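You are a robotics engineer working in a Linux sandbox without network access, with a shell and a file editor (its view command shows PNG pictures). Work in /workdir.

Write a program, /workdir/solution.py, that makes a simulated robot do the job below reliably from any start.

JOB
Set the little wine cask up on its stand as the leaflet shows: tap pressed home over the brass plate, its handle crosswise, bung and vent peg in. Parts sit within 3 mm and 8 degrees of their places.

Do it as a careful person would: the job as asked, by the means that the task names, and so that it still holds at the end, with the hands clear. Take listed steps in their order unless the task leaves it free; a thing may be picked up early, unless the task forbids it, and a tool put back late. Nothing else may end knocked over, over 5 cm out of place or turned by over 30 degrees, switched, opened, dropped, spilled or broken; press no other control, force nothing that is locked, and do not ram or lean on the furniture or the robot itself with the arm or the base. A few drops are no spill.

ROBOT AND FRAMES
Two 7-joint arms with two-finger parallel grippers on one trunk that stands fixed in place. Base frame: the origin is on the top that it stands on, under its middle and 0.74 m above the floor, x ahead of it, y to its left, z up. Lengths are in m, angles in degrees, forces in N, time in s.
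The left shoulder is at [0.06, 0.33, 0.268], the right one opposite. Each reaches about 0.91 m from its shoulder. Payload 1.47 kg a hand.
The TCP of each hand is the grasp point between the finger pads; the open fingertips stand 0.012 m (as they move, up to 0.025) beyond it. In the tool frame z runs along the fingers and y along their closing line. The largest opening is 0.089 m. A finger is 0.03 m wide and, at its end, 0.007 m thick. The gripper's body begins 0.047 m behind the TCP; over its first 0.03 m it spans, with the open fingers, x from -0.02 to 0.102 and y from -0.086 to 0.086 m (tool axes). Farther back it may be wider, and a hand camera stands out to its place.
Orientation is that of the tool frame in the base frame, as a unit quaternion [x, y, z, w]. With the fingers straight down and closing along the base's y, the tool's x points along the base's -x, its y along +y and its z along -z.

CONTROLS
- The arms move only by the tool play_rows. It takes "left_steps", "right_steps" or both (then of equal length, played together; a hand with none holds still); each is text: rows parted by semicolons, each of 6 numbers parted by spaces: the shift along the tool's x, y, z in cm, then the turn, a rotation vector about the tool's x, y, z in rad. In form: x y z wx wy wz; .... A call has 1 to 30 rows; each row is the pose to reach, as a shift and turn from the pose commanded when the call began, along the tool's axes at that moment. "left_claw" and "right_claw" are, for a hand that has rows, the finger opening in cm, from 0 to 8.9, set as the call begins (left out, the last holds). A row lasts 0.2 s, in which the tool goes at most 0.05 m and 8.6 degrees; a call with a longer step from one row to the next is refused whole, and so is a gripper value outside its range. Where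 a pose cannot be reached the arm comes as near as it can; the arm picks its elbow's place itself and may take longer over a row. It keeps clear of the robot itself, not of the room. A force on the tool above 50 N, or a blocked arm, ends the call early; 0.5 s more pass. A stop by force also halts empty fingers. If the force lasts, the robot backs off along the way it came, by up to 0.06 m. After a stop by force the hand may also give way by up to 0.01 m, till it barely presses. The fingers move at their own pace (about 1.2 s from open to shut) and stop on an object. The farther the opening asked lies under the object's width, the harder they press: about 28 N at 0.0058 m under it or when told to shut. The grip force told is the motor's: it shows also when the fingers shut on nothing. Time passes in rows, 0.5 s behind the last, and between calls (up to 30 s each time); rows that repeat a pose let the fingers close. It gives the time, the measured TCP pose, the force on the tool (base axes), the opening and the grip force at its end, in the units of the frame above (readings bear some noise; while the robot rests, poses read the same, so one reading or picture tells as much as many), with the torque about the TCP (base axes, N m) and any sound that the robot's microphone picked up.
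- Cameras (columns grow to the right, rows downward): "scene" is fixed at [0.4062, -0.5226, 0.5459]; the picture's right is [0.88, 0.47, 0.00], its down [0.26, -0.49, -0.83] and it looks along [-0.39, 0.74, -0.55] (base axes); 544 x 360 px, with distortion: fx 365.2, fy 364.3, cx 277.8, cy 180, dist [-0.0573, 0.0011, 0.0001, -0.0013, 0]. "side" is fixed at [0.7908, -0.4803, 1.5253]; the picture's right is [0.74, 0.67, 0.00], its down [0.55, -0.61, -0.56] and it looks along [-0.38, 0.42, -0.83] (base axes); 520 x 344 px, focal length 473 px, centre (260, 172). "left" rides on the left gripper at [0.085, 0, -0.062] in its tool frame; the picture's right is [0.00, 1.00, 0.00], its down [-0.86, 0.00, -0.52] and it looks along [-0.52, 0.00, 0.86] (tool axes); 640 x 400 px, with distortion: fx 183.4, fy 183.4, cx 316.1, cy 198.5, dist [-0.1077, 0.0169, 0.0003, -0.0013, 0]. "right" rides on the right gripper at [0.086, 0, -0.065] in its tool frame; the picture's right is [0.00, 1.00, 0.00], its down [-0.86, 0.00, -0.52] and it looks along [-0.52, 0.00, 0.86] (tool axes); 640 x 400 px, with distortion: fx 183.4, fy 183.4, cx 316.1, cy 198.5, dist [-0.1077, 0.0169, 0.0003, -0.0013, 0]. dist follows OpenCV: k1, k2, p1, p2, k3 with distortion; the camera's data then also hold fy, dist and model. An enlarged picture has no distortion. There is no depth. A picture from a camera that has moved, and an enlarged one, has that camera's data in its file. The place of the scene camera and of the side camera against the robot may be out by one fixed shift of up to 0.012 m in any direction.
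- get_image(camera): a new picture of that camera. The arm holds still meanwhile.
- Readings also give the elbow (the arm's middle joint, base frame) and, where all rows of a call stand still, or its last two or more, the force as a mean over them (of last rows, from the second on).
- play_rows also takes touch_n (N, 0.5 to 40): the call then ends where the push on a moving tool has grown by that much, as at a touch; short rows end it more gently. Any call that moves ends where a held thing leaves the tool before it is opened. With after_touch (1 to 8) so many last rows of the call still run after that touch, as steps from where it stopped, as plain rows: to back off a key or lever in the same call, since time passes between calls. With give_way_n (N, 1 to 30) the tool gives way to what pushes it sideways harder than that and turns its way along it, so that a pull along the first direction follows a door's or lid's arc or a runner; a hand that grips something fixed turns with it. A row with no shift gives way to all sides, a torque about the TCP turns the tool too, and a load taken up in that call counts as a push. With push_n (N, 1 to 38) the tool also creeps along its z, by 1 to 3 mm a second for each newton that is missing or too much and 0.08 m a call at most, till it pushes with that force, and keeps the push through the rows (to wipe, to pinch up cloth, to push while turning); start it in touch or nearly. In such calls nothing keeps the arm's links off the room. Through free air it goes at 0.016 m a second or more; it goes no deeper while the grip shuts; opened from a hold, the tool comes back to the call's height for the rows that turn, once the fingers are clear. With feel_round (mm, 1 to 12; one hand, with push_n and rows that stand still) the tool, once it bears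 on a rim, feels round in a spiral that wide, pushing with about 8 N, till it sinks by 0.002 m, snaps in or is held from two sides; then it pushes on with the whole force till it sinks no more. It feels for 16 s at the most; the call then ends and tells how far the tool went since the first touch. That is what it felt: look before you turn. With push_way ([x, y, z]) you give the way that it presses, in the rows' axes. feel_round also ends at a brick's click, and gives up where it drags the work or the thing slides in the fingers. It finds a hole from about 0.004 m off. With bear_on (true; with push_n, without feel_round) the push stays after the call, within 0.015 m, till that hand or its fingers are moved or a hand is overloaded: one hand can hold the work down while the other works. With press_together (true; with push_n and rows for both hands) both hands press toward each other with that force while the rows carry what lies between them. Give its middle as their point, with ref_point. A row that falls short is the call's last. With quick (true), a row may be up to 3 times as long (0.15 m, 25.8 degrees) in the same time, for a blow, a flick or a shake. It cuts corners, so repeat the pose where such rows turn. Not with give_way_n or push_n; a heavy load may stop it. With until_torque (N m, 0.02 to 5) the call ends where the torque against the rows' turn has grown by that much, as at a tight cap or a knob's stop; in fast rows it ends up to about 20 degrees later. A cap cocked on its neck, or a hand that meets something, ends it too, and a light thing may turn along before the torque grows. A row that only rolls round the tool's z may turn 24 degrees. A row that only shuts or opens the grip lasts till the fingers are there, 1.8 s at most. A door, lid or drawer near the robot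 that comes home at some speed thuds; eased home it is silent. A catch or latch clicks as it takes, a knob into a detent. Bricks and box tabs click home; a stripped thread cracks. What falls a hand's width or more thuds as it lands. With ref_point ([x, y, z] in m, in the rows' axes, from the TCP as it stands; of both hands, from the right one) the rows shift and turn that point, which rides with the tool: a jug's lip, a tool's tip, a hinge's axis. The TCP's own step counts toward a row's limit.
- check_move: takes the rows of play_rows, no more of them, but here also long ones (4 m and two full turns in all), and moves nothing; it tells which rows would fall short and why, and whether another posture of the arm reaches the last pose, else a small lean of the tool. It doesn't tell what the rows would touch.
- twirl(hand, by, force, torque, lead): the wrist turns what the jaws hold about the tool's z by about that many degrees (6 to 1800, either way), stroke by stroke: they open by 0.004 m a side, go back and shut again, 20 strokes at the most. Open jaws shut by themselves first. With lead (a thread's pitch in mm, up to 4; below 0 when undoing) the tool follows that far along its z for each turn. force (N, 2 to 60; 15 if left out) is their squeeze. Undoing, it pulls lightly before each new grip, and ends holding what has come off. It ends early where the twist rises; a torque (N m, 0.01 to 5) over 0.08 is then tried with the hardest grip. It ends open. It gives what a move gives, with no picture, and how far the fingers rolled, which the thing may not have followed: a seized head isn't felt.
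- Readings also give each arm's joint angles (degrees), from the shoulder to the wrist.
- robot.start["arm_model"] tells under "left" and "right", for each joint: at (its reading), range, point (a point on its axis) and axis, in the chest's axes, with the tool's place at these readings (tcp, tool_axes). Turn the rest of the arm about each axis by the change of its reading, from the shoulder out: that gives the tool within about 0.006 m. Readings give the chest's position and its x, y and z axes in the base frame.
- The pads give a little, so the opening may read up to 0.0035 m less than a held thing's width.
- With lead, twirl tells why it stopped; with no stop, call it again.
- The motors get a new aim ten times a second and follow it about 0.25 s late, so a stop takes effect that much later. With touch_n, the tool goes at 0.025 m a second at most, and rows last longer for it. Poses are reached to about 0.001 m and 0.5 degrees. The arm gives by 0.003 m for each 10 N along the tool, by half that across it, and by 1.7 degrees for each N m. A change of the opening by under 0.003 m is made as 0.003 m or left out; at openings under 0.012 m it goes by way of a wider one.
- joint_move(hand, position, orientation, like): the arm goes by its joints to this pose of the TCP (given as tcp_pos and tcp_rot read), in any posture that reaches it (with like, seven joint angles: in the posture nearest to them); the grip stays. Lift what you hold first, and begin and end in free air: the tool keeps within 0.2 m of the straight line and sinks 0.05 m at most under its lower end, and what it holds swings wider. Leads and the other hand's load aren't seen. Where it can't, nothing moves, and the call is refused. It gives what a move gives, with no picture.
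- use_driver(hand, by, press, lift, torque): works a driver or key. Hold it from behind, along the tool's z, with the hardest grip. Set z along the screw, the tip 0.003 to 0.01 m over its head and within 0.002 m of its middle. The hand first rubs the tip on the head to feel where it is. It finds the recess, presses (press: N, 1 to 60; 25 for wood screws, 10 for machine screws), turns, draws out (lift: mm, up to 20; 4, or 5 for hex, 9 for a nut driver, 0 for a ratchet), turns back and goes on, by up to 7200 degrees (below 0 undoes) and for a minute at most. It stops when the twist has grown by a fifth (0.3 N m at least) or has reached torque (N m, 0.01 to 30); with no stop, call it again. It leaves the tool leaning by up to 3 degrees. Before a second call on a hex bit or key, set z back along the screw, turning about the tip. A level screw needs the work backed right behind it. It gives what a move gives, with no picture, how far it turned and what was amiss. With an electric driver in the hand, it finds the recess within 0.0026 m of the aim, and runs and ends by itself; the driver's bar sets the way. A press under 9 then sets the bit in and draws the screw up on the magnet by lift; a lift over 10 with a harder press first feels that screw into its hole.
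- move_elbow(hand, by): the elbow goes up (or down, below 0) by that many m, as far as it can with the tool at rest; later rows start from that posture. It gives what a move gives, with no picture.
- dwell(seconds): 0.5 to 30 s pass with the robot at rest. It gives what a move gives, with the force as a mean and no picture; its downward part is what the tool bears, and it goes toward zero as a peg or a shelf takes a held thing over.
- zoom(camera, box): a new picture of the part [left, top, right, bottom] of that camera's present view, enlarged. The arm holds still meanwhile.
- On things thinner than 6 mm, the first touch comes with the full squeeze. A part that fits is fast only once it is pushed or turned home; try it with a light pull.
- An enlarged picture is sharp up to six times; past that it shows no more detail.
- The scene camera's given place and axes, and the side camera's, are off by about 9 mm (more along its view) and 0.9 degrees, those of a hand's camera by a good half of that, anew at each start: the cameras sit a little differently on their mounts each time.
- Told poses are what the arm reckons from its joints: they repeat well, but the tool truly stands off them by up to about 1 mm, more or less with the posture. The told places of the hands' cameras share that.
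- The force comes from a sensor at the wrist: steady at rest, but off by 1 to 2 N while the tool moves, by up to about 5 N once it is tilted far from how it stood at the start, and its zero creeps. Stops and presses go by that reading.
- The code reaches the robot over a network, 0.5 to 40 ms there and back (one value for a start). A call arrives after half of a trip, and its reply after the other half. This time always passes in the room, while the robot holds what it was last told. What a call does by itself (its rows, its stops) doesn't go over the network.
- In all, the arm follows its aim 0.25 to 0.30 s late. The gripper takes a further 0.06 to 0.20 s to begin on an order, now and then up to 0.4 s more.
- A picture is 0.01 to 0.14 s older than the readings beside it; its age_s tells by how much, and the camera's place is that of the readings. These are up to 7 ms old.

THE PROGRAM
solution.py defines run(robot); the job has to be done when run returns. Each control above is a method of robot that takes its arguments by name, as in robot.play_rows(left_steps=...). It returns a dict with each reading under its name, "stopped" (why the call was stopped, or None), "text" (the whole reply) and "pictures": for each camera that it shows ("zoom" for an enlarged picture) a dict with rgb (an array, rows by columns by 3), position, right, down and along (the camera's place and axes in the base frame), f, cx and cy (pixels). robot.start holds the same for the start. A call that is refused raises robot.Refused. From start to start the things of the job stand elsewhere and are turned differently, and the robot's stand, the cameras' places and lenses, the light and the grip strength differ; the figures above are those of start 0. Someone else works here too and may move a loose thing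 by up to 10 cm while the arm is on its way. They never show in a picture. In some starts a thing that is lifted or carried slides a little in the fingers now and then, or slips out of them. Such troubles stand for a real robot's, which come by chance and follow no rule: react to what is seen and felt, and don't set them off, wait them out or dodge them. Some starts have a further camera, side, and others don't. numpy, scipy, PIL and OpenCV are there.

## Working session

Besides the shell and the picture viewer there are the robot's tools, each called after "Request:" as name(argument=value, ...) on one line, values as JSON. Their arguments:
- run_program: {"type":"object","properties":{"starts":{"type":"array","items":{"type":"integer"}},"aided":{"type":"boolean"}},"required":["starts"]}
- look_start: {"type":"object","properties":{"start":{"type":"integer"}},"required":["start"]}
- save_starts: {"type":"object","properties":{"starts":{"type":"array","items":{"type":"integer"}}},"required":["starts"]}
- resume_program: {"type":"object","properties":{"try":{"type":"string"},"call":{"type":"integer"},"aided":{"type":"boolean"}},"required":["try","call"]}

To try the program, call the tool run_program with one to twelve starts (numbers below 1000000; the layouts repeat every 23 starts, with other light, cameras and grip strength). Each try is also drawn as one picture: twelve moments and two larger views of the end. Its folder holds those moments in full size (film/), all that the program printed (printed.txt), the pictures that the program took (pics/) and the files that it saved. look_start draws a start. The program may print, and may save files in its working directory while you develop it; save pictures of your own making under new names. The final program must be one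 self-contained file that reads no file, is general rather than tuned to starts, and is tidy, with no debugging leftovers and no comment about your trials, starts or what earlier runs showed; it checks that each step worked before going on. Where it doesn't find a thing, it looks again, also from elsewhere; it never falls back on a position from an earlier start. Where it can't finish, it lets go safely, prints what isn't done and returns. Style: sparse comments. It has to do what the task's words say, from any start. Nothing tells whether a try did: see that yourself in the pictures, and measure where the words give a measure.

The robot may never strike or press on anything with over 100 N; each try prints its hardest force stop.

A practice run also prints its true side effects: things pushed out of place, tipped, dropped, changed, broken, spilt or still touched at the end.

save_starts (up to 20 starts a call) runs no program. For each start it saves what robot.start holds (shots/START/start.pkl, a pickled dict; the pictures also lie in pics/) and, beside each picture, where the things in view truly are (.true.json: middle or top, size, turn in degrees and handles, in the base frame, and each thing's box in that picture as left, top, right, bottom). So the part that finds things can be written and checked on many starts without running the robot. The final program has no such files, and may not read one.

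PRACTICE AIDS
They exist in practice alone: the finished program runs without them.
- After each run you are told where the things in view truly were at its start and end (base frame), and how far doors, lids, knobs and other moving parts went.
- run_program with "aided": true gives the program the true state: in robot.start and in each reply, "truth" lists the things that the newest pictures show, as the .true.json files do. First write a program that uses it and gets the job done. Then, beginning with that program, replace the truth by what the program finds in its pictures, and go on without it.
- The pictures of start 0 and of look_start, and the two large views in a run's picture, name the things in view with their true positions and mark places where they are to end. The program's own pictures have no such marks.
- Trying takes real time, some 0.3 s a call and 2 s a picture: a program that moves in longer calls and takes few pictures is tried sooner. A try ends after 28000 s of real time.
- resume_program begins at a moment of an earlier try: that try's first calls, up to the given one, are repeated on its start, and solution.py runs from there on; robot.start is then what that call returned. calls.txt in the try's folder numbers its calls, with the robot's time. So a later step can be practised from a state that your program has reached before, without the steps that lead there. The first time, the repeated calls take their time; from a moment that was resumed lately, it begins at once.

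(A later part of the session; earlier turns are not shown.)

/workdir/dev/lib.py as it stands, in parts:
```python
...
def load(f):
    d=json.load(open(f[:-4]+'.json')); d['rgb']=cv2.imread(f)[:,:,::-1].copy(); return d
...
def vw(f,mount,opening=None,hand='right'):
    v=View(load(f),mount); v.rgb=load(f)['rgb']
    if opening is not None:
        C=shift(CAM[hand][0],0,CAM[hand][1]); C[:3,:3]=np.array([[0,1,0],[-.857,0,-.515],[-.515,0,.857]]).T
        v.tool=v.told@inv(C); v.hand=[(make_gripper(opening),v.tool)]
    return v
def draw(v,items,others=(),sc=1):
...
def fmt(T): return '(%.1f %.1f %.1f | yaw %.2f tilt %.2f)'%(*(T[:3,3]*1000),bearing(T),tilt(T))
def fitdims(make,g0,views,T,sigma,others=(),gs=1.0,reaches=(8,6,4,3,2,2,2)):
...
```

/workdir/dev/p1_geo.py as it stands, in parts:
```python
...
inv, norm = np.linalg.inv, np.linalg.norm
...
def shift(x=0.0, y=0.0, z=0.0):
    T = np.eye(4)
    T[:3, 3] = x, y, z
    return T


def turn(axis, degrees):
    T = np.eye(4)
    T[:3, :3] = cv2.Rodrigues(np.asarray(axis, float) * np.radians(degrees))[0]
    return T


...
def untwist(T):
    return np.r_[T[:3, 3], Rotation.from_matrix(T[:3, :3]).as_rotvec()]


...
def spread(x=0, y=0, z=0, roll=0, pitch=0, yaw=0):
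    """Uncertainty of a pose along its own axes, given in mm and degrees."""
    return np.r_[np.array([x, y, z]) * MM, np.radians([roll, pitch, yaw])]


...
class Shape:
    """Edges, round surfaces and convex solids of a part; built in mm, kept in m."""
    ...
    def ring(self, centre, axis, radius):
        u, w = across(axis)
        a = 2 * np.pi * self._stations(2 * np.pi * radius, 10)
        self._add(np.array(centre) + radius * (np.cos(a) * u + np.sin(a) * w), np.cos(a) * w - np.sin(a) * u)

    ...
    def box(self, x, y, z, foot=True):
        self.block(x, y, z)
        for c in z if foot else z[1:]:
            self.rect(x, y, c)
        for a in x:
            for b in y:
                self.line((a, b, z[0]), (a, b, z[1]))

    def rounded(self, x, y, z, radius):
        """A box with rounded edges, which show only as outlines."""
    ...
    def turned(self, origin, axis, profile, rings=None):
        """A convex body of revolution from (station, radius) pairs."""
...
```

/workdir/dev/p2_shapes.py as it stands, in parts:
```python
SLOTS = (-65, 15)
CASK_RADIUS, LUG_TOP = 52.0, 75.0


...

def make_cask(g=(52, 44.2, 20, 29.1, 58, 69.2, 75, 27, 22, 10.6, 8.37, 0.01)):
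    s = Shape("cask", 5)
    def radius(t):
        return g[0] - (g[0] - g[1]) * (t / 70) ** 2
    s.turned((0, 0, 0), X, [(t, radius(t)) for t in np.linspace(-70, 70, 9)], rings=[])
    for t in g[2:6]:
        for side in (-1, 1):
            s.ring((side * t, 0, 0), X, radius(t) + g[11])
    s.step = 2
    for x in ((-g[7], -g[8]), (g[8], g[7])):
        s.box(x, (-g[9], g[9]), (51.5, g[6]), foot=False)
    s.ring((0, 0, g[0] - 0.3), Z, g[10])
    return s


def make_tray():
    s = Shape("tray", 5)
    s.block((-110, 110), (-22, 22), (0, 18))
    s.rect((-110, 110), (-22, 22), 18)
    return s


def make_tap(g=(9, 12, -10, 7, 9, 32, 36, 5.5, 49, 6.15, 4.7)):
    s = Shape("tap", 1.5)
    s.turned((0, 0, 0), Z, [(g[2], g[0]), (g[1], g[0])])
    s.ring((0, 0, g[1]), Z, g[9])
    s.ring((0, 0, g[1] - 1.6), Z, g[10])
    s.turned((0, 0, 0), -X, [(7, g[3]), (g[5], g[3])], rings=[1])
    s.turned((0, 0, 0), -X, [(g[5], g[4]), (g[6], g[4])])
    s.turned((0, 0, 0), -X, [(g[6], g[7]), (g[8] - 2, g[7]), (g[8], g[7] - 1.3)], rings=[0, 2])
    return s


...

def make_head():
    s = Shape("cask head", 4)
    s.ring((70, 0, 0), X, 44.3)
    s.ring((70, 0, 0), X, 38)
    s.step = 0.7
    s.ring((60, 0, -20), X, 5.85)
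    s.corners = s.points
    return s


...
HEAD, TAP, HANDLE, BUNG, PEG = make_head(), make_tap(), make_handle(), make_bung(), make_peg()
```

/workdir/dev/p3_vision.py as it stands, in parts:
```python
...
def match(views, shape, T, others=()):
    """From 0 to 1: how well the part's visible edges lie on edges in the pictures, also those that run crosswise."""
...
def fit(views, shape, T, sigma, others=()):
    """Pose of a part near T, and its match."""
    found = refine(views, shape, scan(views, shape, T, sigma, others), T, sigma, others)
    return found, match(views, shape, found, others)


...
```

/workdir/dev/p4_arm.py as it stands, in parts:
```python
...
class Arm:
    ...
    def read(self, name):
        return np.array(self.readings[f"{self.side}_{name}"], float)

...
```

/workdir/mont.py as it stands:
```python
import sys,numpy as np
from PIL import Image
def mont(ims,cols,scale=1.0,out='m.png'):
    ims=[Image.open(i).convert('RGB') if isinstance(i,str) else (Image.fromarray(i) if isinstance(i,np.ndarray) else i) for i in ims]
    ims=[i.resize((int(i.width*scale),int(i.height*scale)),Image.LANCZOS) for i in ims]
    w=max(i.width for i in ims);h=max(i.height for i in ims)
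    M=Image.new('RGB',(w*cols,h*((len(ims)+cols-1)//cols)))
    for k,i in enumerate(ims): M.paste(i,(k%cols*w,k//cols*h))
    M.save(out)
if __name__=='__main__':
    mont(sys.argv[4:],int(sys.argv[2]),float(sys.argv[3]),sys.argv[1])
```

View /workdir/m.png

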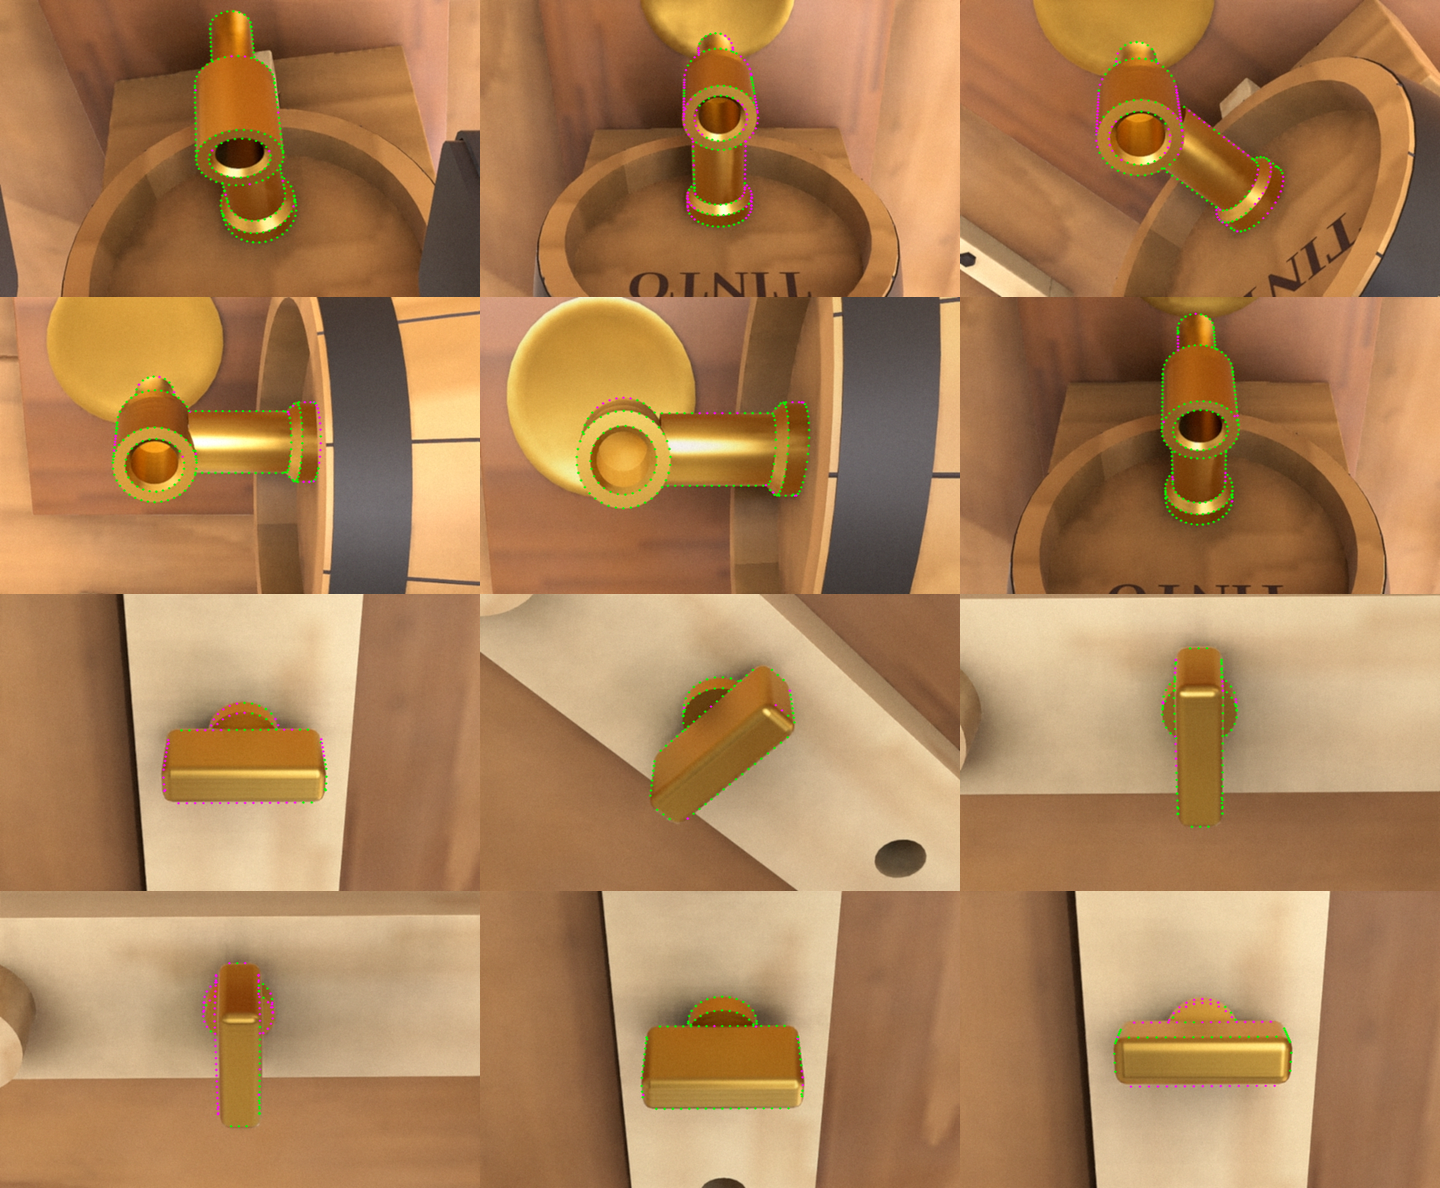

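```bash
cd /workdir; cat > dev/g8.py <<'E'
exec(open('/workdir/dev/lib.py').read())
import pickle
def fits(run):
    out={}
    with open(f'/workdir/runs/{run}/fits.pkl','rb') as f:
        while True:
            try: r=pickle.load(f); out[r[0]]=r
            except EOFError: return out
F=fits('018_start6')
mL=F[1][1][0][1]
P='/workdir/runs/018_start6/pics/%d_zoom.png'
def mk_h(g):
    s = Shape("handle", 1.5)
    s.rounded((-4, 4), (-15, 15), (4, 20), 1.7)
    s.turned((0, 0, 0), Z, [(0, 7), (4, 7)])
    s.turned((0, 0, 0), Z, [(-16, g[0]-g[1]), (-16+g[2], g[0]), (0, g[0])],rings=[1])
    return s
v=vw(P%222,mL,0.03,'left')
T=F[4][6]
g,T=fitdims(mk_h,(4.5,1,1),[v],T,spread(2,.5,2,.3,1.5,1),[],gs=.5)
print(g,fmt(T),match([v],mk_h(g),T), untwist(inv(F[4][3])@T)*1000)
ims=[draw(v,[(mk_h(g),T)])]
F=fits('016_start6')
import glob
ps=sorted(glob.glob('/workdir/runs/016_start6/pics/*zoom.png'))
print(ps[-5:])
def mk_p(g):
    s = Shape("vent peg", 1.2)
    s.turned((0, 0, 0), Z, [(0, g[0]),(g[1],g[2]), (g[3], g[4]), (17, g[5])], rings=[0, 3])
    s.turned((0, 0, 0), Z, [(-15, g[6] - g[7]), (-14, g[6]), (0, g[6])], rings=[1])
    return s
for p,k,op in zip(ps[-4:],(20,21,22,23),(.025,.013,.021,.06)):
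    v=vw(p,mL,op,'left')
    T=F[k][6] if k<22 else shift(0.223,0.0805,0.1675)@turn(Z,94)
    T,m=fit([v],PEG,T,spread(1.5,1.5,.5,.5,.5,0))
    g,T=fitdims(mk_p,(6,6,6.5,13,6.5,4.5,2.5,.7),[v],T,spread(1,1,.2,.3,.3,0),[],gs=.5,reaches=(4,3,3,2,2))
    print(g,fmt(T),match([v],mk_p(g),T))
    ims+=[draw(v,[(mk_p(g),T)])]
ims+=[v.rgb]
mont(ims,2,1,'/workdir/m.png')
E
python3 dev/g8.py
```

```text
[4.8919 1.     1.3059] (215.7 173.9 121.2 | yaw 94.12 tilt 3.26) 0.7247197013826304 [-0.5823  0.0714 -4.1504  5.1304  8.3697 -1.6974]
['/workdir/runs/016_start6/pics/276_zoom.png', '/workdir/runs/016_start6/pics/282_zoom.png', '/workdir/runs/016_start6/pics/291_zoom.png', '/workdir/runs/016_start6/pics/296_zoom.png', '/workdir/runs/016_start6/pics/320_zoom.png']
[ 5.9368  6.0123  6.1562 13.1127  6.4638  4.5356  2.5271  0.7   ] (224.3 524.8 18.3 | yaw 90.20 tilt 0.28) 0.8240395810032418
[ 5.8785  5.9979  6.6901 12.9998  6.7695  4.5087  2.4703  0.8384] (222.8 82.0 224.8 | yaw 94.25 tilt 0.44) 0.7708821728746753
[ 5.9265  6.0093  6.1173 12.9997  6.4626  4.5028  2.5552  0.7   ] (223.3 81.0 167.7 | yaw 94.00 tilt 0.35) 0.7460302198403856
[ 5.9439  6.0061  6.1269 12.9109  6.4586  4.5261  2.5193  0.7   ] (223.6 79.7 167.6 | yaw 94.00 tilt 0.41) 0.8052938998604966
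```

View /workdir/m.png

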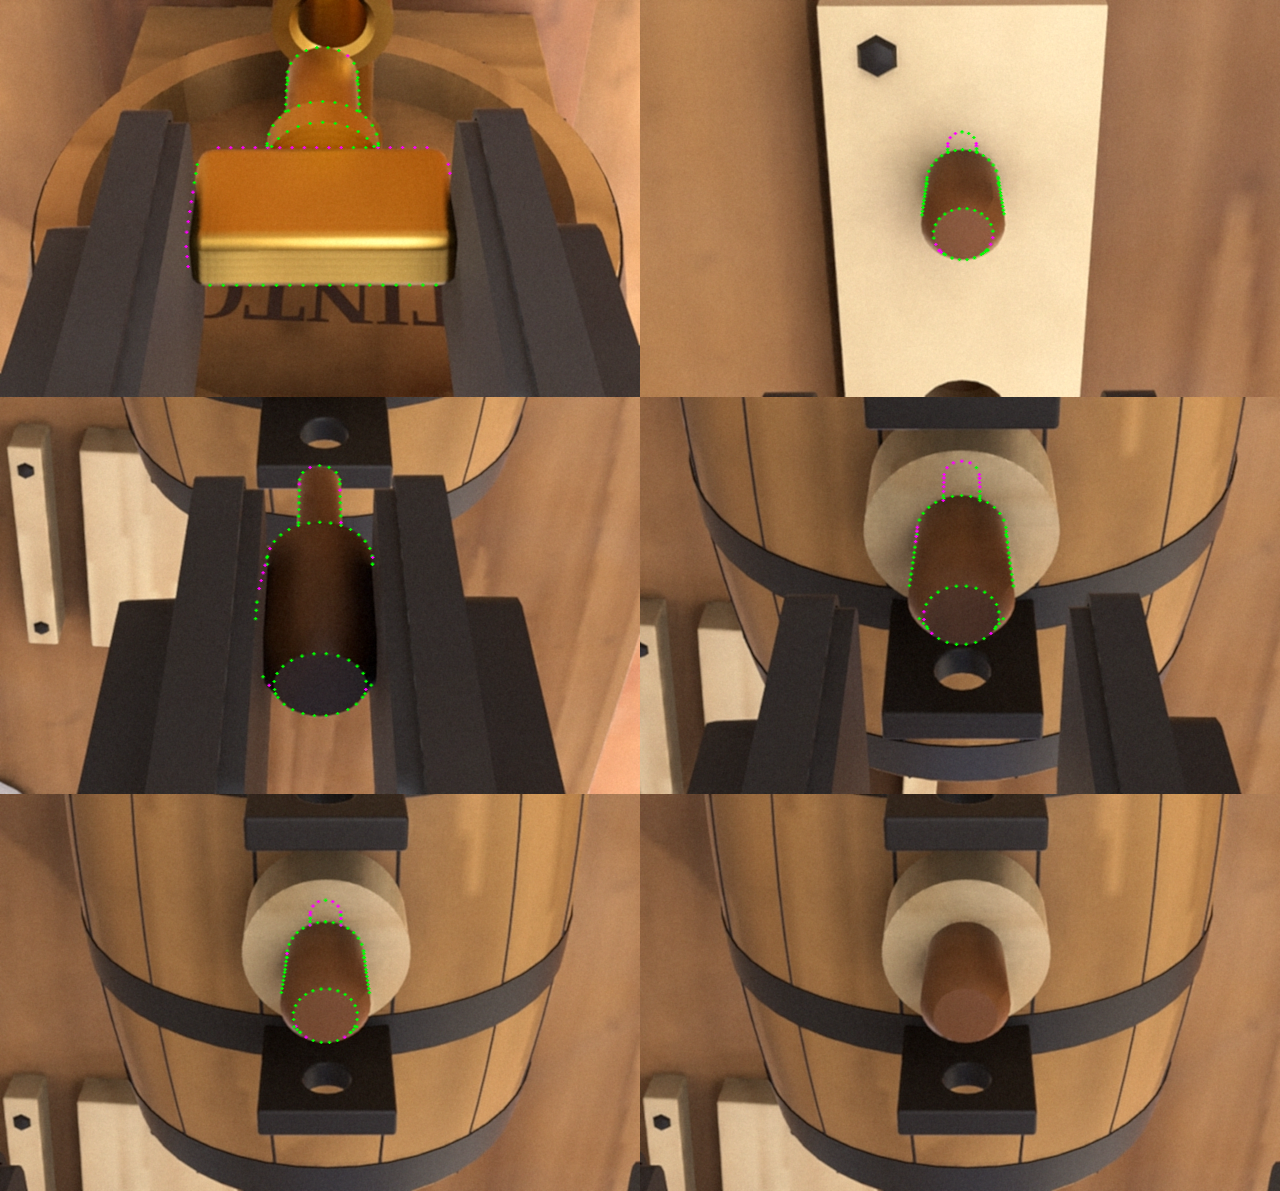

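```bash
cd /workdir/dev; cp p5_job.py old_p5.txt; python3 - <<'E'
s=open('p2_shapes.py').read()
a=s.index('def make_cask'); b=s.index('def make_tray')
s=s[:a]+'''def cask_radius(x):
    return 52 - 7.8 * (x / 70) ** 2


def make_cask():
    s = Shape("cask", 5)
    s.turned((0, 0, 0), X, [(x, cask_radius(x)) for x in np.linspace(-70, 70, 9)], rings=[])
    for hoop_edge in (20, 29.1, 58, 69.2):
        for side in (-1, 1):
            s.ring((side * hoop_edge, 0, 0), X, cask_radius(hoop_edge))
    s.step = 2
    for lug in ((-27, -22), (22, 27)):
        s.box(lug, (-10.6, 10.6), (51.5, 75), foot=False)
    s.ring((0, 0, 51.7), Z, 8.37)
    return s


'''+s[b:]
a=s.index('def make_tap'); b=s.index('def make_head')
s=s[:a]+'''def make_tap():
    s = Shape("tap", 1.5)
    s.turned((0, 0, 0), Z, [(-9.1, 9), (12, 9)])
    s.ring((0, 0, 12), Z, 6.35)
    s.turned((0, 0, 0), Z, [(-29, 5), (-9.1, 5)], rings=[0])
    s.turned((0, 0, 0), -X, [(7, 7), (30, 7)], rings=[1])
    s.turned((0, 0, 0), -X, [(30, 7), (32, 9), (36, 9)], rings=[1, 2])
    s.turned((0, 0, 0), -X, [(36, 5.5), (47, 5.5), (49, 4.2)], rings=[2])
    return s


def make_handle():
    s = Shape("handle", 1.5)
    s.rounded((-4, 4), (-15, 15), (4, 20), 1.7)
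    s.turned((0, 0, 0), Z, [(0, 7), (4, 7)])
    s.turned((0, 0, 0), Z, [(-16, 3.7), (-14.8, 4.7), (0, 4.7)], rings=[1])
    return s


def make_bung():
    s = Shape("bung", 1.5)
    s.turned((0, 0, 0), Z, [(0, 12.6), (12, 12.6)])
    s.ring((0, 0, 12), Z, 4.1)
    s.turned((0, 0, 0), Z, [(-13, 7), (-11.5, 8), (0, 8)], rings=[0])
    return s


def make_peg():
    s = Shape("vent peg", 1.2)
    s.turned((0, 0, 0), Z, [(0, 5.9), (13, 6.5), (17, 4.5)], rings=[0, 2])
    s.turned((0, 0, 0), Z, [(-15, 1.8), (-14, 2.5), (0, 2.5)], rings=[1])
    return s


'''+s[b:]
s=s.replace("CASK_RADIUS, LUG_TOP = 52.0, 75.0\n","")
open('p2_shapes.py','w').write(s)
E
cat > g9.py <<'E'
exec(open('/workdir/dev/lib.py').read())
import pickle,glob
def fits(run):
    out={}
    with open(f'/workdir/runs/{run}/fits.pkl','rb') as f:
        while True:
            try: r=pickle.load(f); out[r[0]]=r
            except EOFError: return out
F=fits('016_start6'); mL=F[1][1][0][1]
ps=sorted(glob.glob('/workdir/runs/016_start6/pics/*zoom.png'))
def mk(g):
    s = Shape("bung", 1.5)
    s.turned((0, 0, 0), Z, [(0, g[0]), (12, g[1])])
    s.ring((0, 0, 12), Z, g[2])
    s.turned((0, 0, 0), Z, [(-13, g[3]-g[4]), (-11.5, g[3]), (0, g[3])], rings=[0])
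    return s
for p,k,op in zip(ps[-8:-4],(16,17,18,19),(.038,.025,.034,.06)):
    v=vw(p,mL,op,'left')
    T=F[k][6] if k<19 else shift(0.223,0.0805,0.1555)@turn(Z,94)
    T,m=fit([v],BUNG,T,spread(1.5,1.5,.2,.3,.3,0))
    g,T=fitdims(mk,(12.6,12.6,4.1,8,1),[v],T,spread(1,1,.1,.2,.2,0),[],gs=.5,reaches=(4,3,3,2,2))
    print(g,fmt(T),m,match([v],mk(g),T))
E
python3 g9.py; python3 - <<'E'
import json,glob
for s in range(23):
    seen={}
    for f in glob.glob(f'/workdir/shots/{s}/pics/*.true.json'):
        d=json.load(open(f))
        for t in (d if isinstance(d,list) else d.get('things',d)): seen[t['name']]=t
    b=seen['cask stand base']; r=seen.get('notched rail'); c=seen.get('little wine cask')
    print(s,b['centre'][:2],b['yaw'],r and r['centre'][:2],r and r['yaw'],c and c['centre'][:2],[k for k in seen if k not in('cask stand base','notched rail','little wine cask','cask saddle','tap handle','wooden bung','vent peg','brass tap')])
E
```

```text
[12.9799 12.9941  4.1426  8.      1.    ] (224.3 475.1 18.3 | yaw 90.20 tilt 0.08) 0.5046026570722165 0.9097434884507736
[12.9826 12.9878  4.1523  7.9793  1.0061] (223.4 80.7 198.5 | yaw 94.17 tilt 0.40) 0.4834336625652137 0.8460306316315362
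[12.6078 12.9803  4.1506  8.0093  0.9907] (223.2 82.0 166.6 | yaw 94.17 tilt 0.38) 0.4424704921878214 0.6542666053078579
[13.0756 13.0376  4.1499  7.9921  1.0079] (223.4 80.7 155.5 | yaw 94.00 tilt 0.14) 0.423484657705417 0.8111570413673563
0 [0.208, 0.118] 80.0 [0.278, -0.101] 78.0 [0.01, 0.15] []
1 [0.199, 0.127] 115.0 [0.242, -0.106] 80.0 [0.01, 0.15] []
2 [0.239, 0.109] 117.0 [0.263, -0.13] 102.0 [0.06, 0.15] []
3 [0.241, 0.168] 62.0 [0.262, -0.074] 85.0 [0.06, 0.15] []
4 [0.174, 0.126] 83.0 [0.221, -0.121] 82.0 [0.01, 0.15] []
5 [0.228, 0.136] 78.0 [0.335, -0.137] 78.0 [0.06, 0.15] []
6 [0.22, 0.105] 94.0 [0.297, -0.148] 115.0 [0.06, 0.15] []
7 [0.222, 0.122] 77.0 [0.297, -0.095] 81.0 [0.06, 0.15] []
8 [0.184, 0.103] 110.0 [0.224, -0.117] 63.0 [0.01, 0.15] []
9 [0.267, 0.157] 85.0 [0.293, -0.164] 63.0 [0.06, 0.15] []
10 [0.262, 0.165] 76.0 [0.277, -0.136] 77.0 [0.06, 0.15] []
11 [0.161, 0.104] 84.0 [0.263, -0.165] 107.0 [0.01, 0.15] []
12 [0.244, 0.121] 72.0 [0.288, -0.086] 96.0 [0.06, 0.15] []
13 [0.225, 0.113] 75.0 [0.255, -0.114] 104.0 [0.06, 0.15] []
14 [0.168, 0.109] 78.0 [0.242, -0.092] 110.0 [0.01, 0.15] []
15 [0.212, 0.127] 88.0 [0.29, -0.13] 95.0 [0.01, 0.15] []
16 [0.205, 0.171] 84.0 [0.245, -0.026] 114.0 [0.01, 0.15] []
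17 [0.253, 0.151] 75.0 [0.306, -0.095] 108.0 [0.06, 0.15] []
18 [0.257, 0.161] 107.0 [0.328, -0.159] 86.0 [0.06, 0.15] []
19 [0.204, 0.174] 92.0 [0.271, -0.17] 85.0 [0.06, 0.15] []
20 [0.204, 0.129] 79.0 [0.241, -0.158] 80.0 [0.01, 0.15] []
21 [0.213, 0.175] 103.0 [0.24, -0.049] 102.0 [0.01, 0.15] []
22 [0.254, 0.187] 92.0 [0.299, -0.023] 72.0 [0.06, 0.15] []
```

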